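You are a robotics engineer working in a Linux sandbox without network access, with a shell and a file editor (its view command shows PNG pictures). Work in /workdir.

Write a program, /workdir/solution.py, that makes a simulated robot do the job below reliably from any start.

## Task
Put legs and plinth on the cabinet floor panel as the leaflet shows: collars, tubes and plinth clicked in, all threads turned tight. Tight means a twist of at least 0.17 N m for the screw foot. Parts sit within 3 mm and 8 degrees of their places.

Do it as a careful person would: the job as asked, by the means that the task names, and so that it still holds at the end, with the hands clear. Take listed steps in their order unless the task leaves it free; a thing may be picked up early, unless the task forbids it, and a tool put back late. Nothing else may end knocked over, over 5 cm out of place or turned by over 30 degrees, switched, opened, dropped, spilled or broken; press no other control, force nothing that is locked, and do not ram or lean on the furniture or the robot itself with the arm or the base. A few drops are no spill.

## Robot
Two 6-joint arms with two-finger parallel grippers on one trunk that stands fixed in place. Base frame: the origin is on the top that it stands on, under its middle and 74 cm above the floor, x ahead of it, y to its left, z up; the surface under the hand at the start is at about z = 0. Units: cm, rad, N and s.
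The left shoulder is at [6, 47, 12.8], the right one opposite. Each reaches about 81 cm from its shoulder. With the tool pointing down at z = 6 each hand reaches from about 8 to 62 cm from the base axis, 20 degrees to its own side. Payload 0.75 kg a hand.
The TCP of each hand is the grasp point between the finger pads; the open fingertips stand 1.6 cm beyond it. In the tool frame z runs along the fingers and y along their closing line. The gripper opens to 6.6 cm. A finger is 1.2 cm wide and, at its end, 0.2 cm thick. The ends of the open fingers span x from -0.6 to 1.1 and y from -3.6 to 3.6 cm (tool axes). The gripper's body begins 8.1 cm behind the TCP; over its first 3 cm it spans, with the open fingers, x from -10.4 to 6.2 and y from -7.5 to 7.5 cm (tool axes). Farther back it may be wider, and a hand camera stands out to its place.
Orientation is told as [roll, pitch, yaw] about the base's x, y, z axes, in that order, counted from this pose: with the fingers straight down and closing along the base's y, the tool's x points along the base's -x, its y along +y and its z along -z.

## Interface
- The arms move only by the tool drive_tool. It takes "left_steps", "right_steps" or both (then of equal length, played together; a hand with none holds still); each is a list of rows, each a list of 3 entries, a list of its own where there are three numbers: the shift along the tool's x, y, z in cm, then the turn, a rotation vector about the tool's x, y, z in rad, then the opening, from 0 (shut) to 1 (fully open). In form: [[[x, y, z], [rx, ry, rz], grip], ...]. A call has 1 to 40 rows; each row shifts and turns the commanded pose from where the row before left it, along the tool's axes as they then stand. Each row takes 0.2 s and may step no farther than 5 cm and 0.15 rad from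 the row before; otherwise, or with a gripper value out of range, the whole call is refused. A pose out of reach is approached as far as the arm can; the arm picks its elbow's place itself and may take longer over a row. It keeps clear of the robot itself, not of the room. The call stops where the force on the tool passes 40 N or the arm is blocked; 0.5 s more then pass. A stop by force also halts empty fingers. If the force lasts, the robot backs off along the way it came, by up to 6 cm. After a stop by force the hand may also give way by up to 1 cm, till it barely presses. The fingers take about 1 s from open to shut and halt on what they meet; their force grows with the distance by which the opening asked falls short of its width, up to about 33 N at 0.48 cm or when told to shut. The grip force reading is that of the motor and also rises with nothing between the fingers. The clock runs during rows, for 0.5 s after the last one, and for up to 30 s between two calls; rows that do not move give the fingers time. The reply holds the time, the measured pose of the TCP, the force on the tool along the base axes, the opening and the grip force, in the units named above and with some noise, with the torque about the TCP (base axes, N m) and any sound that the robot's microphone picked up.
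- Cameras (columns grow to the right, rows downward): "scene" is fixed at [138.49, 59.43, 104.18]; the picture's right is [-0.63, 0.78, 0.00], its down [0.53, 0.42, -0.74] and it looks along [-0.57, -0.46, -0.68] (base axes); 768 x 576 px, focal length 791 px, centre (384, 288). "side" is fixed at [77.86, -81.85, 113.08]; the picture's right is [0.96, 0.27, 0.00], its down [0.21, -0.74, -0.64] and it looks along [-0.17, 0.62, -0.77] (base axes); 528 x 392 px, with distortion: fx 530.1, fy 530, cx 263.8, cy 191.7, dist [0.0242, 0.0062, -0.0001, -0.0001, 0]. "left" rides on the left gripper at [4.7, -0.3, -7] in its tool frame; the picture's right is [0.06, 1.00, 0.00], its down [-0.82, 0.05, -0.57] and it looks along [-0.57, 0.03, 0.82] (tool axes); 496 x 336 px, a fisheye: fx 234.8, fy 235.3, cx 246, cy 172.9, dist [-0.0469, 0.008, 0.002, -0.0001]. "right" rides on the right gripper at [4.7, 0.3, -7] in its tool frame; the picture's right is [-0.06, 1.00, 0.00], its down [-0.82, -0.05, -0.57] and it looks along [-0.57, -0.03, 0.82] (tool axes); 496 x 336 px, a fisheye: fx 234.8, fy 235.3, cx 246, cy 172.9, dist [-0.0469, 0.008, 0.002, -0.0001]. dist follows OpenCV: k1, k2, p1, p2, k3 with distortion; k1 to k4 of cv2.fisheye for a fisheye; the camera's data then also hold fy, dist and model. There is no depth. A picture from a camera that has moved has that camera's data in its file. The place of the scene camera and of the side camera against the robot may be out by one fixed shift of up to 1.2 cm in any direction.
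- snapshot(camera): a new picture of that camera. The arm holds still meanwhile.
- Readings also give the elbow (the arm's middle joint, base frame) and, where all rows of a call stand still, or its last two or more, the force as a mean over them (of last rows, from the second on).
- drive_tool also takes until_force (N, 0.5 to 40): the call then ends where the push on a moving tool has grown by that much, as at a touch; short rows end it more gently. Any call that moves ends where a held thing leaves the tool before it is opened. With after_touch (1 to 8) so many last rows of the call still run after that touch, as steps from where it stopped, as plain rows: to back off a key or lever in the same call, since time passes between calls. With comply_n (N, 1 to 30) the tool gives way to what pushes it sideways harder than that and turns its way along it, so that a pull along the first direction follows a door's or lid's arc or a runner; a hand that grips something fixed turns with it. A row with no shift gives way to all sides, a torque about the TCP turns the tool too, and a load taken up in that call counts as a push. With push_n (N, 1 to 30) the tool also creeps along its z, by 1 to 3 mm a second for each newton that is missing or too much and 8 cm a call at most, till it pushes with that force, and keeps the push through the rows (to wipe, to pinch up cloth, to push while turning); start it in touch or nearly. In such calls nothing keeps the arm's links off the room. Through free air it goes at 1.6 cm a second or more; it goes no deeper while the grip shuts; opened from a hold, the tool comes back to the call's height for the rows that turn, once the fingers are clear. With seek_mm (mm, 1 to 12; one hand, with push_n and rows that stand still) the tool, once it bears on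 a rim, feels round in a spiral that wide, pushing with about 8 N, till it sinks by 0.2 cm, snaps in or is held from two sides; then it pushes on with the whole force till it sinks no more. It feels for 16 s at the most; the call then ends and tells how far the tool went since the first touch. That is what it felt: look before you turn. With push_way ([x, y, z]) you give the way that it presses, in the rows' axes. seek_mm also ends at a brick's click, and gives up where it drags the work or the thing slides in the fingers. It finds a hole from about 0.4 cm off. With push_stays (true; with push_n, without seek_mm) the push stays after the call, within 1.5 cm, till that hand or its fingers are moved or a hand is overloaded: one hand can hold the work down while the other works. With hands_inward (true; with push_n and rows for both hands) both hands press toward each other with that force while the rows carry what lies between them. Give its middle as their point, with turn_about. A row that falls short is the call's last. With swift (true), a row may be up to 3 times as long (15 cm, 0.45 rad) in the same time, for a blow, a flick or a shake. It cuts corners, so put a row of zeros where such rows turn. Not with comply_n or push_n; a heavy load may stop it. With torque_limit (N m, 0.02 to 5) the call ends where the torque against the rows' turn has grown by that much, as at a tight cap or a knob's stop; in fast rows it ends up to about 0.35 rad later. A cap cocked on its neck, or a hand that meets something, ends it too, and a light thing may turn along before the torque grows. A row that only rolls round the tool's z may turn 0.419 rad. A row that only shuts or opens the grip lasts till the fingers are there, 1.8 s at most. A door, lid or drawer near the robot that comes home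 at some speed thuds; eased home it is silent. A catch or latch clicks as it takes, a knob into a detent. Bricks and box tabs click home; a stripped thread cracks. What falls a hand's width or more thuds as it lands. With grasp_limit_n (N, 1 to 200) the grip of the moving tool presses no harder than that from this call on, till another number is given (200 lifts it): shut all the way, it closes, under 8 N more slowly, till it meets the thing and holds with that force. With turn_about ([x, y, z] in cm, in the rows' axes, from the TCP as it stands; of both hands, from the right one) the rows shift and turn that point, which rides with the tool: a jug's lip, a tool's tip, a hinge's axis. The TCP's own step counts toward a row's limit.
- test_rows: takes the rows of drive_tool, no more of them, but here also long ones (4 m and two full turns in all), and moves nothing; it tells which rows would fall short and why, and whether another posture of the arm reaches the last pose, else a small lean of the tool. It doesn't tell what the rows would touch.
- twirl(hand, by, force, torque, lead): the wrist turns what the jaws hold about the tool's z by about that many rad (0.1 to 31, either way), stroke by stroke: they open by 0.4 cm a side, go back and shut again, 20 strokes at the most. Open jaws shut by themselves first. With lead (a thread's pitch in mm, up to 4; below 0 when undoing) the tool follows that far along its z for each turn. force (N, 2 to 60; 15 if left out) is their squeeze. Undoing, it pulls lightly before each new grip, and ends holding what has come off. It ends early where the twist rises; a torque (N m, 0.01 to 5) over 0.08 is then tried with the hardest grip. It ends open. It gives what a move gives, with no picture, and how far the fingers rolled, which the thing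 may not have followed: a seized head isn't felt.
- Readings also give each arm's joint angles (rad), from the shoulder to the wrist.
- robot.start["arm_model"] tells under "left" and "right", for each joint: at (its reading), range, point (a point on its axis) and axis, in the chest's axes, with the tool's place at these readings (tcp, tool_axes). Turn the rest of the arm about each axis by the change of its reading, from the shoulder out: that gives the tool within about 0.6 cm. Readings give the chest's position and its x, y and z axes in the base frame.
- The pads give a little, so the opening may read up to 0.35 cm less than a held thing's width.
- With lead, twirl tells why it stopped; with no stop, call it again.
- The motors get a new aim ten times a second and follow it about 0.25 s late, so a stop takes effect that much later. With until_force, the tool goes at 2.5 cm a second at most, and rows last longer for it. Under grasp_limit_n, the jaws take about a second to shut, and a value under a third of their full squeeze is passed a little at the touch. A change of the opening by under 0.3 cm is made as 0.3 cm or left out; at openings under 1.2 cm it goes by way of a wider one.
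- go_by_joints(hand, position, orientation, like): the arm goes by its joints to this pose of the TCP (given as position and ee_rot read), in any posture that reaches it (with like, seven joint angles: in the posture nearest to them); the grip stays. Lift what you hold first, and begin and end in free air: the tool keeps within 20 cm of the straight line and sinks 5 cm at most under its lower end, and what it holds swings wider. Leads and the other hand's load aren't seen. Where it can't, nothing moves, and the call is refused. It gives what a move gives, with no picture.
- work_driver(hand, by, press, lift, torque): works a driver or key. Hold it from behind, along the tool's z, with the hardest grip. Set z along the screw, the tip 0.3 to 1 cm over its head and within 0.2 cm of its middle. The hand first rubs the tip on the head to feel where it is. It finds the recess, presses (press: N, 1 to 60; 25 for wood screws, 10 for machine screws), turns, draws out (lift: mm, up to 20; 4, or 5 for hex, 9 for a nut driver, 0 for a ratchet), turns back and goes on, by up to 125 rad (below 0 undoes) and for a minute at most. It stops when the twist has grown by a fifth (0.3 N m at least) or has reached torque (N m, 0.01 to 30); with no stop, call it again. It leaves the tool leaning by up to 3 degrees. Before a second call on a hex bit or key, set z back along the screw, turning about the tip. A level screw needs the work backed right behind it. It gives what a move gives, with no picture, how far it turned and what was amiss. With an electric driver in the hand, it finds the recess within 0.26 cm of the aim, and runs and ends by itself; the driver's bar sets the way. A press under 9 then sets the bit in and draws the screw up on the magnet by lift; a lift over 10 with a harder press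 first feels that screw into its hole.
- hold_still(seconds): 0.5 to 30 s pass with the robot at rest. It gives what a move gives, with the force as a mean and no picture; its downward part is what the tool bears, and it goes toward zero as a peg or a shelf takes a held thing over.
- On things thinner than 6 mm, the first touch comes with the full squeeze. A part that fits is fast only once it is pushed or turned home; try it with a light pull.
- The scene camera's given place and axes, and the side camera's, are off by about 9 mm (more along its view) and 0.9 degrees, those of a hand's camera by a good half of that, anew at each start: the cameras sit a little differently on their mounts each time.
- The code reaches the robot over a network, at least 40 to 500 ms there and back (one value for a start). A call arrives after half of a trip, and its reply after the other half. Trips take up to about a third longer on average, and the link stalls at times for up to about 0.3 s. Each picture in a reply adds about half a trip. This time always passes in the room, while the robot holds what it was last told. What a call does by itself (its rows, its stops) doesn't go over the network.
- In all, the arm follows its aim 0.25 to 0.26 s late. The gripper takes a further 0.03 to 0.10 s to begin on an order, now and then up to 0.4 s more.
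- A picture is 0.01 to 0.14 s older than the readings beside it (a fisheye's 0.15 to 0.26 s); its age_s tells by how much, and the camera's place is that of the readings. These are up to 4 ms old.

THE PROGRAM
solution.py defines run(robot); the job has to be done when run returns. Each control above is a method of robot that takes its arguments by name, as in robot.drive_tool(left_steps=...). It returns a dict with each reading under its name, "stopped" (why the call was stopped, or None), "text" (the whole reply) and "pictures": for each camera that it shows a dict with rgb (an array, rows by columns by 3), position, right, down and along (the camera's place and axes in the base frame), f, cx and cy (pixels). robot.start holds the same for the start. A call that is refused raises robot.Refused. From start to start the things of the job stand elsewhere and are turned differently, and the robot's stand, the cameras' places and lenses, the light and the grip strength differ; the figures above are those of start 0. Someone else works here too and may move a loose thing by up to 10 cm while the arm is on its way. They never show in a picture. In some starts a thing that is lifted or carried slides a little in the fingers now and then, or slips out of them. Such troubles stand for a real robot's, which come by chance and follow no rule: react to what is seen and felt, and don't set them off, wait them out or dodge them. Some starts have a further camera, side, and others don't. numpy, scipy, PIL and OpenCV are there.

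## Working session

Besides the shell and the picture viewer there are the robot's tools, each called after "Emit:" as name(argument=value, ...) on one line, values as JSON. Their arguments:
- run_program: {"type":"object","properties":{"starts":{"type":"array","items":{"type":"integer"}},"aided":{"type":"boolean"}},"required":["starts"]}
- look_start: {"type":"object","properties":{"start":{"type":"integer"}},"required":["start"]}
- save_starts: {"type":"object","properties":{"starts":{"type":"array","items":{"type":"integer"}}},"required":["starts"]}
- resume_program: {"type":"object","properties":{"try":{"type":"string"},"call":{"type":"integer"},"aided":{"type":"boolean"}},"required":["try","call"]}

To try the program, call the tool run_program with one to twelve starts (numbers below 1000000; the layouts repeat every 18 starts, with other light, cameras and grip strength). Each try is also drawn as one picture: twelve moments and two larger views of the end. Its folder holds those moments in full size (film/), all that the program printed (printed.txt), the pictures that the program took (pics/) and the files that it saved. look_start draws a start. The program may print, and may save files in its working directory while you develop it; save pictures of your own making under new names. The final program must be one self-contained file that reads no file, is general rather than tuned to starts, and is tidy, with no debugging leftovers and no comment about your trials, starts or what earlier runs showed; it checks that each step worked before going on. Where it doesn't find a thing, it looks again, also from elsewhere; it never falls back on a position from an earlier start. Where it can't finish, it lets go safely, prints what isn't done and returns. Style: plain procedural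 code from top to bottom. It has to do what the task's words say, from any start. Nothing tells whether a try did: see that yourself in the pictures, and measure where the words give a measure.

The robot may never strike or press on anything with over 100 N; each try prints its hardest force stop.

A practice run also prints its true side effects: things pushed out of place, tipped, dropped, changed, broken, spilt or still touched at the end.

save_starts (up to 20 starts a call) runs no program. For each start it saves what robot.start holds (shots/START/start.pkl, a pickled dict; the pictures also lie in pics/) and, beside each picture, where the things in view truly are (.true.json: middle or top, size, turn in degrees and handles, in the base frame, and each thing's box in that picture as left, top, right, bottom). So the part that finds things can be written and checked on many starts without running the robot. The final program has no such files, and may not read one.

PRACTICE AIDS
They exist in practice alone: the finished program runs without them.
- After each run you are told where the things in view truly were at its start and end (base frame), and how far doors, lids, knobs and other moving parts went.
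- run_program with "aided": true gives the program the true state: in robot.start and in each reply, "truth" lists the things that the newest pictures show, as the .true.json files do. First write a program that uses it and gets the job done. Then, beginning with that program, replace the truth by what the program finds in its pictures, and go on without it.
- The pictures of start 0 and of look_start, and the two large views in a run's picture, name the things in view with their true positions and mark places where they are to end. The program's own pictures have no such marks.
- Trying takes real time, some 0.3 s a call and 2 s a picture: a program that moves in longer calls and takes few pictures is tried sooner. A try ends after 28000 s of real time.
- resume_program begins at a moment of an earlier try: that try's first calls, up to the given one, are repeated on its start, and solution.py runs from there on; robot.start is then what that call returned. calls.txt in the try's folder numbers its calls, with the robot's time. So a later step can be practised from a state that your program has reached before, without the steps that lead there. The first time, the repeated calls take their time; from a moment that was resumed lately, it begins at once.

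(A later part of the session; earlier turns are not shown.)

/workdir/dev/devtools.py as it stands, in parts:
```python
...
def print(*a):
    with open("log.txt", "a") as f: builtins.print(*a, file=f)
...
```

```bash
cd /workdir; cat dev/p9_job.py dev/p8u_clips.py dev/e20.py dev/e16.py dev/build.sh; cat dev/devtools.py
```

```text
# ---------------------------------------------------------------- the job

# The leaflet's steps; within a step the holes come in the order that leaves the hands most room.
STEPS = ([("collar", hole) for hole in (3, 2, 1, 0)] + [("tube", hole) for hole in (3, 1, 2, 0)] + [("clip", hole) for hole in (0, 2)]
         + [("foot", hole) for hole in (1, 0, 3, 2)] + [("plinth", 0)])
# Rounds of places over a hand's own half of the board, and tilts, to look from.
LOOKOUTS = [[((-6, 12, 17), 0.45), ((-16, 32, 20), 0.05)], [((-7, 32, 19), 0.4), ((-17, 14, 20), 0.1)], [((-12, 21, 18), 0.5), ((-19, 43, 19), 0.1)]]


def fixed_cameras(job):
    return [camera for camera in job["robot"].start["pictures"] if camera not in HANDS]


def measure_mounts(job):
    """Find where each hand's camera sits; where the fingers do not stand out from the room, try against another background."""
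    for hand, arm in job["arms"].items():
        fits = [fit_mount(picture(job["robot"].start["pictures"][hand]), arm["told_mount"], arm["width"])]
        if fits[0][1] < 0.7:
            park(job, arm)
            fits.append(fit_mount(snapshot(job, hand), arm["told_mount"], arm["width"]))
        arm["mount"] = max(fits, key=lambda f: f[1])[0]
        trace("mount", arm, [round(f[1], 2) for f in fits])


def locate_kit(job):
    """Find the board with the panel and the plinth: by a fixed camera, or else by any camera once the arms are out of the way."""
    for n, camera in enumerate(fixed_cameras(job) * 2 + list(HANDS)):
        if n == len(fixed_cameras(job)):
            for arm in job["arms"].values():
                park(job, arm)
        things = find_kit(snapshot(job, camera))
        if things:
            job["things"], (job["panel"], job["board"], job["plinth"]) = things, things
            job["panel"]["spread"], job["plinth"]["spread"], job["panel_at_first"] = level(0.2, 0.01), level(0.2, 0.005), things[0]["T"]
            job["kept_clear"] = [{"kind": "leaflet", "T": job["board"]["T"], "shape": LEAFLET_ROOM}]
            job["scene"] = look_from_afar(job, "scene")[1]
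            return
    raise Setback("the panel is not to be seen")


def look_over(job, arm, lookouts):
    """The views of a hand's camera from some places over its half of the board."""
    board, views = job["board"]["T"], []
    side = np.sign(put(inv(board), arm["model"]["points"][1])[1])
    make_way(job, arm)
    arm["grip"] = 1.0
    for place, tilt in lookouts:
        p = put(board, np.array(place) * [1, side, 1])
        travel(job, arm, above(arm, pose(p, approach(bearing(arm, p), tilt)), 0), 3)
        try:
            views.append(look(job, arm))
        except Setback as trouble:
            print(f"Looking from elsewhere, as {trouble}.")
    park(job, arm)
    return views


def survey(job):
    """Find all loose parts afresh, from more and more places for as long as one is missing."""
    job["things"] = [t for t in job["things"] if t["kind"] not in KIT or "hole" in t]
    job["panel"]["spread"] = level(1.0, 0.04)
    views = []
    for lookouts in LOOKOUTS:
        look_from_afar(job, "scene")
        views += [view for arm in job["arms"].values() for view in look_over(job, arm, lookouts)]
        views += [look_from_afar(job, camera) for camera in fixed_cameras(job)[:1 if lookouts is LOOKOUTS[0] else None]]
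        find_parts(job, views)
        if not any(missing(job, kind) for kind in KIT):
            return


def put_down(job, arm):
    lift_clear(job, arm)
    find_panel_again(job)
    if arm["held"] is job["plinth"]:
        put_back_plinth(job, arm["carry"])
    else:
        set_down(job, plan_putting_down(job, arm["carry"]))


def withdraw(job, arm):
    """Open the fingers if they are shut on something, and take the hand up and away."""
    if arm["held"] is not None:
        arm["held"].update(held=False, T=arm["carry"]["source"])
        arm["held"] = None
    if arm["grip"] == 0 and arm["width"] > 0.6:
        set_grip(job, arm, arm["width"] + 1.8)
    rise(job, arm, 17 - tool_pose(arm)[2, 3])
    park(job, arm)


def get_clear(job):
    """Put down what a hand still holds, and park both hands."""
    for arm in job["arms"].values():
        if arm["held"] is not None and "hole" not in arm["held"] and arm["width"] > 0.6:
            succeeds(put_down, job, arm)
        if not arm["parked"]:
            succeeds(withdraw, job, arm)


def name_of(kind, hole):
    return kind if kind == "plinth" else f"{kind} {hole + 1}"


def fit_leg_part(job, kind, hole):
    if part_in(job, kind, hole) is None:
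        fit_part(job, kind, hole)
    elif kind == "foot":
        measure_foot(job, part_in(job, kind, hole))
    if kind == "foot":
        return f"is down and tight, at a twist of {screw_down(job, part_in(job, kind, hole)):.2f} N m or more"
    return "is on its tube" if kind == "clip" else "has clicked in"


def fit_plinth(job):
    if "hole" not in job["plinth"]:
        find_again(true_up_clips(job), [job["plinth"]], (0.45, 10.5), 0.02)
        fit_part(job, "plinth", 0)
    if abs(askew(job, inspect_clips(job)[1])) > 0.14:
        raise Setback("a clip has turned away from the plinth")
    return "has clicked in"


def do_step(job, kind, hole):
    if job["setbacks"]:
        find_panel_again(job)
    if job["setbacks"] or not known_parts(job):
        survey(job)
    trace("step", None, job, f"{kind}{hole}")
    outcome = fit_plinth(job) if kind == "plinth" else fit_leg_part(job, kind, hole)
    print(f"The {name_of(kind, hole)} {outcome}.")


def assemble(job, to_do):
    """Work off the steps. After a setback, get clear, look at everything again and have another go."""
    locate_kit(job)
    measure_mounts(job)
    while to_do and job["setbacks"] < 5:
        if succeeds(do_step, job, *to_do[0]):
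            del to_do[0]
            job["setbacks"] = 0
        else:
            get_clear(job)
            job["setbacks"] += 1


def run(robot):
    job = {"robot": robot, "snaps": 0, "setbacks": 0, "things": [], "kept_clear": [],
           "arms": {hand: new_arm(robot.start, hand) for hand in HANDS}}
    to_do = list(STEPS)
    succeeds(assemble, job, to_do)
    get_clear(job)
    print("Not done: " + ", ".join(name_of(*step) for step in to_do) + "." if to_do else "Legs and plinth are fitted.")


# ---------------------------------------------------------------- keeping the clips straight for the plinth

def look_at_lug(job, clip):
    """The view of a seated clip's lug from beyond the nearer end of the panel."""
    side = np.sign(HOLES[clip["hole"], 1])
    p = put(job["panel"]["T"], HOLES[clip["hole"]] + [SOCKET[0], 5 * side, 14])
    arm = min(job["arms"].values(), key=lambda arm: np.linalg.norm(p - arm["model"]["points"][1]))
    make_way(job, arm)
    arm["grip"] = 1.0
    travel(job, arm, above(arm, pose(p, approach(yaw_of(job["panel"]["T"]) - side * np.pi / 2, 0.3)), 0), 3)
    unsettle_panel(job)
    return look(job, arm)


def find_lug(views, nearest, clip):
    """Turn a seated clip to where the views show its lug, and fit it closely to the nearest of them."""
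    bare = [(pic, C, [dict(t, shape=t["shape"][:1]) if t is clip else t for t in things]) for pic, C, things in views]
    lugs = [thing("lug", clip["T"] @ pose(R=rot(UP * yaw))) for yaw in np.radians(np.arange(0, 360, 5))]
    scores = np.array([match_outline(bare, lug, (0, 0)) for lug in lugs])
    if scores.max() > max(scores[0] + 0.1, 0.27):
        clip["T"] = lugs[scores.argmax()]["T"]
    trace("lug", None, clip["hole"], 5 * scores.argmax(), round(scores.max(), 2), round(scores[0], 2))
    refit(nearest, clip, ON_TUBE, (9, 6, 4, 3, 2, 2))


def inspect_clips(job):
    """Look from both ends of the panel which way the clips point. Returns the views, and the clip that is most askew."""
    clips, panel = [t for t in job["things"] if t["kind"] == "clip"], job["panel"]
    looks = [(look_from_afar(job, "scene"), panel["T"])] + [(look_at_lug(job, clip), panel["T"]) for clip in clips]
    # Each look adjusts the panel a little; the earlier cameras go with it.
    views = [(pic, panel["T"] @ inv(then) @ C, things) for (pic, C, things), then in looks]
    for clip, nearest in zip(clips, views[1:]):
        find_lug(views, nearest, clip)
    trace("askew", None, [(clip["hole"], round(np.degrees(askew(job, clip)), 1)) for clip in clips])
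    return views, max(clips, key=lambda clip: abs(askew(job, clip)))


def turn_clip(job, clip, turn):
    """Grip a seated clip under its foot, and turn it by as much of an angle as one grip allows."""
    here, carries = both_hands(job, clip, clip["T"]), []
    for most in (0.4, 0.8):
        goal = clip["T"] @ pose(R=rot(UP * np.clip(turn, -most, most)))
        carries.append(cheapest_carry(job, clip, here, goal, both_hands(job, clip, goal)))
    carry = carries[int(carries[1]["cost"] < carries[0]["cost"] + DETOUR)]
    if not np.isfinite(carry["cost"]):
        raise Setback("no hand can turn a clip")
    arm = carry["arm"]
    trace("carry", arm, carry)
    take_hold(job, carry, 11)
    follow(job, arm, line_to(arm, pose(clip["T"][:3, 3], carry["goal"][:3, :3]) @ inv(arm["in_hand"])), 1)
    unsettle_panel(job)
    if abs(askew(job, clip)) < 0.15:
        straighten_clip(job, arm)
    leave_in_seat(job, arm, clip["hole"], carry["goal"][2, 3])


def true_up_clips(job):
    """See that both clips still point at the plinth's edge, and turn back any that does not. Returns the last views."""
    for _ in range(10):
        views, clip = inspect_clips(job)
        if abs(askew(job, clip)) < 0.07:
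            return views
        turn_clip(job, clip, askew(job, clip))
    raise Setback("a clip does not get straight")
_clear = get_clear
def get_clear(job):
    truth_moved(job, "plinth"); _clear(job); truth_moved(job, "plinth")
def truth_moved(job, only=""):
    r = job["robot"].snapshot(camera="scene")
    LOG["n"] += 1; cv2.imwrite(f"ov/{LOG['n']:03d}_setback.jpg", r["pictures"]["scene"]["rgb"][..., ::-1])
    print("   TRUTH", "; ".join(f"{t['name'].split()[-1]} {t['centre']} y{t['yaw']:.0f}" + (f" TILT {t['tilt']}" if t["tilt"] else "") for t in r.get("truth", []) if only in t["name"]))
STEPS = [(k, h) for k in ("collar", "tube", "clip") for h in (0, 2)] + [("plinth", 0)]
FAULT = {"back": 2}
_run, _put_in, _press = run, put_in, press_home
def press_home(job, arm, goal, clicks):
    if arm["held"] is job["plinth"]: truth_moved(job, "")
    _press(job, arm, goal, clicks)
def put_in(job, carry, hole):
    if carry["part"] is job["plinth"]:
        arm = carry["arm"]
        if FAULT["back"]:
            FAULT["back"] -= 1
            bring_over(job, carry, seat(job, "plinth", 0, MOUTH["plinth"]), 3)
            raise Setback("FAULT")
        arm["as_taken"] = arm["as_taken"] @ pose([0, FAULT.pop("dy", 0), 0])
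    return _put_in(job, carry, hole)
def run(robot):
    FAULT["dy"] = [0.45, -0.45, 0.65, -0.65][int(round(robot.start["left_position"][0] * 100)) % 4]
    print("MODE", FAULT); _run(robot)
_clear = get_clear
def get_clear(job):
    truth_moved(job); _clear(job)
def truth_moved(job):
    r = job["robot"].snapshot(camera="scene")
    LOG["n"] += 1; cv2.imwrite(f"ov/{LOG['n']:03d}_setback.jpg", r["pictures"]["scene"]["rgb"][..., ::-1])
    print("   TRUTH", "; ".join(f"{t['name'].split()[-1]} {t['centre']} y{t['yaw']:.0f}" + (f" TILT {t['tilt']}" if t["tilt"] else "") for t in r.get("truth", [])))
#!/bin/bash
# usage: build.sh experiment.py  -> solution.py with the development helpers
cd /workdir; cat dev/p[0-9]*.py dev/devtools.py $1 > solution.py; python3 -c "import ast;ast.parse(open('solution.py').read())"

# ---- development only
import pickle, os, time
np.set_printoptions(precision=2, suppress=True, linewidth=200)
import builtins
def print(*a):
    with open("log.txt", "a") as f: builtins.print(*a, file=f)
LOG = {"checkpoints": True, "n": 0, "t": 0, "verbose": 1, "calls": 0}
def overlay(pic,C,things,used=None,s=2):
    im=cv2.resize((255*(pic['rgb'][...,::-1]/255.)**.75).astype('u1'),None,fx=s,fy=s,interpolation=cv2.INTER_CUBIC).copy()
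    used=[k for k,t in enumerate(things) if t['kind']!='finger'] if used is None else used
    e=visible_edges(pic,C,things,used)
    if len(e['uv'])==0: return im
    off,f=find_edges(pic,e,2)
    for uv,o,ff in zip(e['uv'],off,f):
        cv2.rectangle(im,tuple(np.floor((uv+.5)*s-.5).astype(int)),tuple(np.floor((uv+.5)*s+.5).astype(int)),(0,255,0) if ff and abs(o)<1 else (0,0,255),-1)
    return im
def sixs(g): return f"{g[:3]} {np.round(np.degrees(g[3:]),1)}"
def trace(what, arm, *a):
    if what in ("look", "refit"):
        pic, C, things, seen, g = a
        LOG["n"] += 1
        os.makedirs("ov", exist_ok=True)
        cv2.imwrite(f"ov/{LOG['n']:03d}_{what}.jpg", overlay(pic, C, things))
        pickle.dump(({k: v for k, v in pic.items() if k != "image"}, C, [{k: v for k, v in t.items() if k != "shape"} for t in things],
                     {k: v for k, v in arm.items() if k != "held"} if arm else None), open(f"ov/{LOG['n']:03d}.pkl", "wb"))
        print(f"  {what} #{LOG['n']} t={LOG['t']} seen {seen.sum(0).round()} change {sixs(g)} gain {pic['gain'].mean():.2f}")
    elif what == "drive":
        r = a[0]; LOG["t"] = r["t"]
        extra = [l for l in r["text"].split("\n") if not l.startswith(("left_", "right_", "chest", "t:", "left joints", "right joints", "stop"))]
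        if extra or r["stopped"] or LOG["verbose"] > 1:
            print("  drive t", r["t"], tool_pose(arm)[:3, 3], "F", r[arm["hand"] + "_ft_force"], "w", arm["width"], (r["stopped"] or "")[:90], extra)
    elif what == "checkpoint":
        if LOG.get("checkpoints") and a[1].endswith("_0"):
            a[0]["carry"] = a[2]; checkpoint(a[0], a[1])
    elif what == "carry":
        c = a[0]; print(f"CARRY t={LOG['t']}", arm["hand"], c["part"]["kind"], c["part"]["T"][:3, 3], "->", c["goal"][:3, 3], {k: round(float(c[k]), 2) for k in ("cost", "tilt", "from", "to")})
    elif what == "trim":
        if LOG["verbose"]: print("    trim", sixs(a[0]))
    elif what == "exception":
        if not isinstance(a[0], Setback):
            import traceback; print("".join(traceback.format_exception(type(a[0]), a[0], a[0].__traceback__)))
    elif what == "step":
        checkpoint(a[0], "before_" + a[1])
    else:
        print(" ", what, *a)
def true_world():
    K=pose([59.2,5.5,2.7])
    w=[thing('panel',K),thing('board',K)]
    for p in [(66.7,-20.5),(58.9,-29.5),(51.1,-20.5),(43.3,-29.5)]: w.append(thing('collar',pose([*p,.9])))
    for p in [(66.7,-29.5),(58.9,-20.5),(51.1,-29.5),(43.3,-20.5)]: w.append(thing('tube',pose([*p,.9])))
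    for p in [(52.5,31.7),(43.8,31.7),(52.5,40.7),(43.8,40.7)]: w.append(thing('foot',pose([*p,.9])))
    for p in [(64.5,31.7),(64.5,40.7)]: w.append(thing('clip',pose([*p,.9])))
    w.append(thing('plinth',pose([44.1,5.5,3.6])))
    return w
def truth(job, kind=None, cam="scene"):
    r = job["robot"].snapshot(camera=cam)
    for t in r.get("truth", []):
        if kind is None or kind in t["name"]: print("   TRUTH", t["name"], t["centre"], "yaw", t["yaw"], "tilt", t["tilt"])
def checkpoint(job, name):
    r = job["robot"].hold_still(seconds=0.5); note(job, r)
    while os.path.exists(f"cp_{name}.pkl"): name += "x"
    pickle.dump({k: v for k, v in job.items() if k != "robot"}, open(f"cp_{name}.pkl", "wb"))
    print("CHECKPOINT", name, "t", r["t"])
def restore(robot, path):
    job = pickle.load(open(path, "rb")); job["robot"] = robot
    for t in job["things"]: t["shape"] = SHAPES[t["kind"]]; t["T"] = frame(t["T"][:3, 3], t["T"][:3, :3].T)
    note(job, robot.start)
    return job

def dev_job(robot):
    job = {"robot": robot, "snaps": 0, "arms": {h: new_arm(robot.start, h) for h in HANDS}, "things": true_world()}
    K = job["things"][0]["T"]
    job["kept_clear"] = [{"kind": "leaflet", "T": K, "shape": [box((-55, x), (-26, 26), (-3, z), ROOM) for x, z in ((-24.5, 6), (-30, 15), (-36, 24))]}]
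    for arm in job["arms"].values():
        arm["mount"], share = fit_mount(picture(robot.start["pictures"][arm["hand"]]), arm["mount"], arm["width"])
    return job
def warm_up(job):
    job["panel"], job["board"] = job["things"][:2]
    for hand, s in (("left", 1), ("right", -1)):
        arm = job["arms"][hand]
        for p, t in (([52, 14 * s, 18], .5), ([44, 5.5 + 28 * s, 22], 0.1)):
            travel(job, arm, pose(p, approach(bearing(arm, p), t)), 2); look(job, arm)
        park(job, arm)
    for t in job["things"]:
        if t["kind"] != "board": t["spread"] = level(0.15, 1e-3 if t["kind"] in ROUND else 0.01)
NAMES = {"collar": ("leg collar", 1.68), "tube": ("leg tube", 4.07), "foot": ("screw foot", 2.0), "clip": ("plinth clip", .8)}
def survey_by_truth(job):
    seen = job["robot"].snapshot(camera="scene")["truth"]
    for kind, (name, h) in NAMES.items():
        true = [t for t in seen if t["name"] == name]
        mine = [t for t in job["things"] if t["kind"] == kind]
        def mid(m): return put(m["T"], [-1.0 * (kind == "clip"), 0, h])
        while true and mine:
            t, m = min(((t, m) for t in true for m in mine), key=lambda p: np.linalg.norm(mid(p[1]) - p[0]["centre"]))
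            true = [x for x in true if x is not t]; mine = [x for x in mine if x is not m]
            d = np.array(t["centre"]) - mid(m)
            if np.linalg.norm(d) > .6 or t["tilt"] > 8:
                print("   MOVED", kind, mid(m), t["centre"], "yaw", t["yaw"], "tilt", t["tilt"])
                if t["tilt"] > 8: return False
                if "hole" not in m:
                    m["T"] = pose(np.array(t["centre"]) - [-1.0 * (kind == "clip"), 0, h]); m["spread"] = level(.3, 1e-3 if kind in ROUND else .1)
    return True
def dev_recover(job):
    for arm in job["arms"].values():
        if arm["parked"]: continue
        print("   recover: width", arm["width"], "at", tool_pose(arm)[:3, 3])
        if arm["held"] is not None:
            arm["held"]["held"] = False; arm["held"] = None
        set_grip(job, arm, max(arm["width"] + 1.5, 5)); rise(job, arm, 6); park(job, arm)
    return survey_by_truth(job)
def snapshot(job, camera):
    r = job["robot"].snapshot(camera=camera); LOG["truth"] = r.get("truth", [])
    return picture(r["pictures"][camera])
def true_near(job, name, p):
    c = [t for t in LOG.get("truth", []) if name in t["name"]]
    return min(c, key=lambda t: np.linalg.norm(np.array(t["centre"]) - p)) if c else None
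def resumed(robot, path):
    job = restore(robot, path)
    for arm in job["arms"].values(): arm.setdefault("as_taken", arm["in_hand"]); arm.setdefault("carry", None); arm.setdefault("rounding", np.eye(4))
    return job
```

```bash
cd /workdir; ls runs | tail -8; for r in 14 3605; do echo "=== $r"; grep -n "MODE" runs/038_start$r/log.txt; awk '/FAULT/{n++} n>=2' runs/038_start$r/log.txt | awk '/CHECKPOINT plinth0_0/{c++} c>=1' | grep -v "look #\|shows\|refit #" | sed -e 's/collar [^;]*; //g; s/tube [^;]*; //g; s/foot [^;]*; //g' | cut -c1-260 | head -75; done
```

```text
036_start3615
037_start3606
038_start1
038_start14
038_start3600
038_start3605
038_start3606
038_start3615
=== 14
1:MODE {'back': 2, 'dy': 0.65}
CHECKPOINT plinth0_0 t 902.7
    trim [-0.08 -0.18  0.  ] [-0.6 -0.4  0.2]
    trim [ 0.04 -0.06  0.  ] [-0.4 -0.9 -0.4]
    trim [0.02 0.08 0.  ] [-0.2 -0.4  0.4]
    trim [-0.02 -0.14  0.  ] [-0.6 -0.5 -0.3]
    trim [ 0.07  0.03 -0.  ] [-0.3 -0.6 -0. ]
  landed plinth [-0.08 -0.23 -0.33  0.    0.01 -0.01]
  pushed [-0.07 -0.28 -0.33  0.    0.01 -0.01]
  pushed [-0.09 -0.29 -0.36 -0.    0.01 -0.01]
    trim [ 0.01 -0.17  0.  ] [-0.9 -0.8  0.2]
    trim [-0.05 -0.06 -0.  ] [-0.3 -0.5 -0.2]
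  landed plinth [ 0.11  0.2  -1.06  0.01  0.02 -0.  ]
  lowered [ 0.11  0.16 -0.24  0.    0.   -0.  ]
    trim [-0.   -0.19 -0.  ] [0. 0. 0.]
    trim [-0.1  -0.11 -0.04] [ 0.2  0.3 -0.1]
    trim [-0.03 -0.01 -0.02] [ 0.4  0.2 -0.2]
   TRUTH clip [54.4, -8.3, 5.9] y99; clip [54.6, 18.6, 5.9] y98; plinth [50.9, 4.7, 7.3] y90; board [55.0, 5.4, 1.6] y90
  press [0.03 0.02 0.04] [-17.79  13.79   0.67]
  press [0.01 0.06 0.04] [-5.16  5.38 13.2 ]
  press [-0.01  0.08  0.04] [-12.17   9.45  11.52]
  press [-0.03  0.11  0.04] [-1.66  1.89 23.68]
  press [-0.04  0.11  0.04] [ 0.16  0.62 24.75]
  press [-0.04  0.11  0.04] [ 6.3  -4.89 28.45]
  press [-0.03  0.15  0.04] [-1.67  0.55 24.63]
  drive t 939.8 [48.98  4.33 11.44] F [8.8, -7.4, 3.1] w 1.15 stopped in row 3 (left hand): the force on the tool passed its limit at 40 N (the readings []
  pressed 0 [-0.    0.14  0.  ] [14.44, -10.62, 35.22]
    trim [-0.    0.07  0.  ] [0. 0. 0.]
   TRUTH clip [54.4, -8.3, 5.9] y99; clip [54.6, 18.7, 5.9] y97; plinth [50.9, 4.7, 7.3] y90; board [55.0, 5.4, 1.6] y90
  press [-0.02 -0.04 -0.01] [ 17.69 -13.52   7.85]
  press [0.02 0.07 0.16] [-18.44  13.46  -7.74]
  press [0.03 0.2  0.05] [-2.88  1.71  5.93]
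  press [0.02 0.22 0.05] [13.69 -9.84 18.27]
  press [0.   0.23 0.05] [-0.43  0.52 15.12]
  press [-0.02  0.25  0.05] [-12.35   8.91  14.86]
  drive t 952.7 [49.    4.52 11.43] F [7.3, -6.1, 2.4] w 1.15 stopped in row 4 (left hand): the force on the tool passed its limit at 40 N (the readings []
  pressed 0 [-0.01  0.25  0.02] [13.26, -9.65, 32.68]
    trim [ 0.02 -1.04 -0.02] [0. 0. 0.]
    trim [-0.21 -0.14 -0.29] [ 1.7  0.9 -0.2]
    trim [-0.15 -0.11  0.12] [1.7 1.1 0.1]
    trim [-0.11 -0.15  0.17] [1.7 1.1 0.1]
    trim [-0.2  -0.11 -0.43] [1.7 1.4 0.1]
   TRUTH clip [54.5, -8.4, 5.9] y111; clip [54.6, 18.5, 6.1] y108 TILT 4; plinth [51.0, 4.2, 8.0] y90 TILT 1; board [55.0, 5.4, 1.6] y90
  press [0.02 0.32 0.27] [-22.23  17.86  -7.75]
  press [0.06 0.42 0.09] [-2.76  3.    8.19]
  press [ 0.04  0.52 -0.23] [-2.78  3.53 12.16]
  press [ 0.02  0.54 -0.23] [ 21.5  -15.09  28.2 ]
  press [ 0.02  0.53 -0.23] [-2.72  3.49 13.91]
  press [ 0.01  0.54 -0.23] [ 15.09 -10.3   27.05]
  press [ 0.01  0.54 -0.22] [-3.67  3.74 19.25]
  press [-0.02  0.6  -0.22] [-9.08  8.76 23.48]
  press [-0.07  0.64 -0.23] [-5.73  4.85 31.4 ]
  drive t 974.8 [49.07  3.94 11.4 ] F [14.1, -10.2, 4.9] w 1.18 stopped in row 2 (left hand): the force on the tool passed its limit at 40 N (the readings []
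  pressed 0 [-0.01  0.6  -0.28] None
    trim [-0.01  0.13  0.01] [0. 0. 0.]
    trim [-0.01  0.13 -0.03] [-0.1  0.2  0. ]
    trim [ 0.01 -0.02 -0.07] [-0.6  0.3  0.4]
   TRUTH clip [54.5, -8.3, 5.9] y107; clip [54.5, 18.6, 5.9] y104; plinth [50.9, 4.6, 7.4] y90; board [55.0, 5.4, 1.6] y90
  press [-0.01  0.04  0.01] [ 13.05 -10.35   4.34]
  press [0.   0.03 0.02] [-13.74  10.55  -4.86]
  press [-0.02  0.04  0.02] [-15.07  11.53   3.09]
  press [-0.05  0.09  0.01] [ 18.9  -14.35  23.54]
  press [-0.05  0.08  0.01] [ 13.35 -10.36  19.56]
  press [-0.07  0.1   0.01] [ 18.36 -14.06  24.2 ]
  press [-0.1   0.12  0.02] [-2.74  1.58 17.77]
  press [-0.13  0.15  0.02] [-17.37  12.68  17.57]
  press [-0.21  0.2  -0.  ] [-4.34  2.48 29.57]
  drive t 994.7 [49.01  4.06 11.39] F [10.0, -6.9, 4.3] w 1.22 stopped in row 3 (left hand): the force on the tool passed its limit at 42 N (the readings []
  pressed 0 [-0.17  0.16 -0.04] [4.0, -3.54, 36.93]
    trim [ 0.11 -1.56 -0.09] [0. 0. 0.]
    trim [-0.44 -0.59 -0.16] [2.1 1.8 0.6]
    trim [-0.45 -0.51 -0.2 ] [2.2 1.9 0.6]
    trim [-0.12 -0.04 -0.22] [ 2.7  1.3 -0.7]
    trim [-0.07 -0.04 -0.1 ] [ 2.7  1.3 -0.6]
   TRUTH clip [54.4, -8.8, 5.9] y125; clip [54.0, 18.1, 5.9] y122; plinth [51.0, 3.2, 7.3] y91; board [55.0, 5.5, 1.6] y90
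  press [0.08 0.08 0.45] [-21.11  18.17  -6.38]
=== 3605
1:MODE {'back': 2, 'dy': 0.45}
CHECKPOINT plinth0_0 t 802.8
    trim [ 0.06 -0.2  -0.  ] [-0.5 -0.6  0.1]
    trim [ 0.01 -0.07 -0.  ] [-0.3 -0.5 -0.1]
  landed plinth [-0.02  0.09 -1.11  0.01  0.02  0.  ]
  lowered [-0.01  0.03 -0.01  0.01  0.    0.  ]
    trim [ 0.   -0.05 -0.  ] [0. 0. 0.]
   TRUTH clip [54.5, -8.1, 5.9] y98; clip [54.4, 18.9, 5.9] y97; plinth [50.8, 5.0, 7.3] y90; board [55.0, 5.5, 1.6] y90
  press [ 0.05  0.12 -0.03] [-17.55  14.66   1.04]
  press [ 0.04  0.12 -0.05] [12.76 -8.67 21.34]
  press [ 0.03  0.12 -0.05] [-9.45  8.64  8.44]
  press [ 0.02  0.12 -0.06] [11.48 -7.7  22.22]
  press [ 0.01  0.13 -0.06] [-8.21  6.55 12.89]
  press [-0.02  0.16 -0.07] [-1.95  1.24 21.47]
  drive t 818.4 [50.27  4.79 11.44] F [-9.6, 6.0, -3.3] w 1.15 stopped in row 4 (left hand): the force on the tool passed its limit at 40 N (the readings []
  pressed 0 [-0.03  0.16 -0.05] [8.28, -6.72, 32.73]
    trim [ 0.   -0.03 -0.  ] [0. 0. 0.]
   TRUTH clip [54.5, -8.1, 5.9] y98; clip [54.4, 18.9, 5.9] y97; plinth [50.8, 5.0, 7.6] y90; board [55.0, 5.5, 1.6] y90
  press [0.14 0.16 0.01] [-6.    4.79 -3.05]
  press [ 0.03  0.23 -0.32] [12.5  -9.35 10.92]
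  press [ 0.03  0.27 -0.31] [-12.24   8.82  -0.47]
  press [ 0.04  0.27 -0.32] [ 3.91 -3.6  16.03]
  press [ 0.03  0.29 -0.34] [ 13.07 -10.5   24.13]
  press [ 0.03  0.3  -0.34] [-6.32  3.84 15.1 ]
  press [-0.01  0.34 -0.35] [-3.95  2.28 22.7 ]
  drive t 831.5 [50.3   4.96 11.44] F [-9.7, 6.0, -4.1] w 1.18 stopped in row 3 (left hand): the force on the tool passed its limit at 40 N (the readings []
  pressed 0 [-0.02  0.34 -0.32] [7.65, -6.96, 32.02]
    trim [ 0.05 -1.1  -0.04] [0. 0. 0.]
    trim [-0.18 -0.51 -0.11] [1.2 0.8 0. ]
    trim [-0.25 -0.31 -0.09] [ 1.7  1.1 -0.2]
    trim [-0.25 -0.29 -0.1 ] [ 1.7  1.1 -0.2]
    trim [-0.29 -0.27 -0.16] [ 1.7  1.3 -0.2]
   TRUTH clip [54.7, -8.4, 5.9] y104 TILT 1; clip [54.4, 18.6, 5.9] y103 TILT 1; plinth [51.0, 4.4, 7.5] y91 TILT 1; board [55.0, 5.5, 1.6] y90
  press [0.09 0.34 0.39] [-16.6   14.29  -5.02]
  press [ 0.06  0.54 -0.1 ] [0.76 1.14 9.14]
  press [ 0.06  0.53 -0.11] [ 15.26 -10.8   18.68]
  press [ 0.05  0.54 -0.11] [-6.17  6.07  8.82]
  press [ 0.04  0.56 -0.11] [-7.67  7.1  14.22]
  press [-0.01  0.61 -0.13] [-7.22  6.67 20.65]
  drive t 847.4 [50.4   4.33 11.43] F [-10.6, 9.2, -5.0] w 1.18 stopped in row 4 (left hand): the force on the tool passed its limit at 40 N (the readings []
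  pressed 0 [-0.02  0.61 -0.11] [9.31, -6.52, 33.16]
    trim [-0.    0.04  0.  ] [0. 0. 0.]
   TRUTH clip [54.7, -8.3, 5.9] y102; clip [54.4, 18.7, 6.0] y102 TILT 1; plinth [51.0, 4.7, 7.4] y91; board [55.0, 5.5, 1.6] y90
  press [ 0.01 -0.02 -0.07] [ 6.42 -5.3   1.69]
  press [-0.02  0.1  -0.14] [-6.03  5.45  1.11]
  press [-0.02  0.13 -0.15] [-10.4    8.04   5.86]
  press [-0.03  0.13 -0.16] [ 14.57 -11.99  22.09]
  press [-0.04  0.16 -0.16] [-0.09  0.06 16.01]
  press [-0.05  0.17 -0.17] [-2.46  1.76 20.65]
  press [-0.1   0.21 -0.19] [-3.3   1.6  25.51]
  drive t 860.0 [50.41  4.55 11.42] F [-10.7, 8.1, -4.8] w 1.2 stopped in row 2 (left hand): the force on the tool passed its limit at 40 N (the readings []
  pressed 0 [-0.1   0.2  -0.16] None
    trim [ 0.09 -1.37 -0.09] [0. 0. 0.]
    trim [-0.19 -0.72 -0.07] [ 1.4  0.9 -0.1]
    trim [-0.35 -0.38 -0.05] [ 2.1  1.3 -0.3]
    trim [-0.36 -0.32 -0.06] [ 2.2  1.4 -0.2]
    trim [-0.15 -0.24 -0.02] [ 2.1  1.2 -0. ]
   TRUTH clip [55.0, -8.8, 5.9] y108; clip [54.4, 18.2, 5.9] y108; plinth [51.1, 3.8, 7.5] y91 TILT 1; board [55.0, 5.5, 1.6] y90
  press [0.2  0.25 0.3 ] [-21.01  18.91  -7.01]
  press [ 0.21  0.4  -0.2 ] [ 6.06 -3.78  9.93]
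  press [ 0.21  0.4  -0.2 ] [12.12 -8.4  15.39]
  press [ 0.2  0.4 -0.2] [11.05 -6.56 16.22]
  press [ 0.19  0.43 -0.21] [-5.53  5.85 12.88]
  drive t 874.4 [50.73  3.51 11.41] F [-19.7, 15.4, -8.0] w 1.18 stopped in row 4 (left hand): the force on the tool passed its limit at 40 N (the readings []
  pressed 0 [ 0.17  0.49 -0.17] [7.97, -5.87, 25.22]
Setback: the plinth does not click in.
   TRUTH clip [55.1, -8.8, 5.9] y115; clip [54.3, 18.2, 5.9] y111; plinth [51.3, 3.7, 7.3] y92
  again? panel 0.018 [ 0.  -0.3 -0. ]
    trim [-0.01 -0.16 -0.  ] [-0.6 -0.6  0.3]
    trim [ 0.1   0.13 -0.  ] [-0.4 -0.7 -0.1]
    trim [ 0.02 -0.1   0.  ] [-0.4  0.1  0.2]
    trim [ 0.03 -0.09  0.  ] [-0.4  0.1  0.2]
    trim [0.15 0.12 0.  ] [ 0.1 -0.3  0.1]
    trim [ 0.09  0.01 -0.  ] [-0.2 -0.1  0. ]
  landed plinth [ 0.19 -0.21 -0.29  0.   -0.    0.  ]
  pushed [ 0.13 -0.37 -0.46  0.   -0.    0.  ]
```

```bash
cd /workdir; python3 - <<'E'
import glob,re
rows=[]
for f in sorted(glob.glob('runs/0[23]*/log.txt')):
    L=open(f).read().split('\n')
    inpl=False; n=0; mx=0
    for l in L:
        if 'CHECKPOINT' in l: inpl='plinth0_0' in l
        if not inpl: continue
        if l.startswith('  press ['):
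            v=re.findall(r'\[([^\]]*)\]',l); n+=1; mx=max(mx,float(v[1].split()[2]))
        if l.startswith('  pressed'):
            k=int(l.split()[1]); v=re.findall(r'\[([^\]]*)\]',l)
            last=float(v[1].split(',')[2]) if len(v)>1 else None
            rows.append((f.split('/')[1],k,n,round(mx),last)); n=0; mx=0
for r in rows:
    if r[1]>0: print(r)
E
grep -n "refit #\|look #" runs/038_start14/log.txt | tail -0; awk '/FAULT/{n++} n>=2' runs/038_start14/log.txt | grep -B6 -m1 "CHECKPOINT plinth0_0" | cut -c1-200
```

```text
('022_start0', 1, 6, 26, 17.08)
('022_start13', 1, 4, 19, 12.54)
('022_start7', 1, 5, 27, 18.9)
('024_start10', 1, 5, 17, 29.84)
('025_start1000', 1, 5, 20, 26.21)
('025_start1004', 1, 4, 20, 28.78)
('025_start1005', 1, 3, 16, 22.98)
('025_start1009', 1, 5, 19, 28.33)
('025_start1011', 1, 6, 24, 21.36)
('025_start1012', 1, 4, 20, 26.02)
('025_start1015', 1, 4, 20, 23.14)
('025_start1016', 1, 4, 15, 16.36)
('031_start2016', 1, 2, 13, 16.05)
('031_start2018', 1, 2, 9, 21.95)
('031_start2021', 1, 2, 11, 21.82)
('031_start2022', 1, 6, 22, 33.8)
('031_start2025', 1, 4, 16, 27.14)
('031_start2026', 1, 3, 15, 16.3)
('031_start2027', 1, 4, 19, 20.57)
('031_start2028', 1, 5, 19, 28.78)
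('031_start2029', 1, 5, 20, 30.96)
('031_start2032', 1, 6, 22, 27.93)
('031_start2033', 1, 1, 1, 21.99)
('032_start1', 1, 4, 19, 24.88)
('033_start0', 1, 5, 17, 25.75)
('033_start1', 1, 3, 11, 24.19)
('033_start13', 1, 2, 8, 27.36)
('033_start14', 1, 4, 19, 28.62)
('033_start19', 1, 4, 16, 30.83)
('033_start7', 1, 4, 16, 24.85)
('034_start1', 1, 2, 11, 25.36)
('034_start10', 1, 5, 20, 30.25)
('034_start11', 1, 5, 22, 20.12)
('034_start15', 1, 6, 26, 23.47)
('034_start21', 1, 2, 11, 26.24)
('034_start22', 1, 6, 22, 28.25)
('036_start3600', 1, 3, 16, 28.72)
('036_start3605', 1, 4, 17, 27.51)
('036_start3606', 1, 7, 27, 28.52)
('036_start3615', 1, 4, 15, 23.87)
('038_start1', 1, 4, 18, 24.73)
('038_start14', 1, 5, 23, 23.0)
('038_start3600', 1, 6, 27, 21.06)
('038_start3605', 1, 2, 10, 24.68)
('038_start3606', 1, 4, 15, 21.21)
    trim [ 0.01 -0.04  0.12] [ 0.1 -0.4  0.1]
  took plinth 1.15 [61.66 22.06] [2.77 2.2  5.37]
  look #136 t=898.5 seen [118. 103.] change [-0.02  0.02 -0.  ] [-0.   0.   0.1] gain 0.83
  refit #137 t=898.5 seen [25.  9.] change [-0.   -0.23 -0.11] [-2.5  0.   0. ] gain 0.83
  look #138 t=898.5 seen [872. 694.] change [-0.5   0.7   0.45] [-0.7 -0.8  0. ] gain 1.27
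  refit #139 t=898.5 seen [152.  47.] change [ 0.01  0.14 -0.11] [ 1.3 -0.1  0. ] gain 1.26
CHECKPOINT plinth0_0 t 902.7
```

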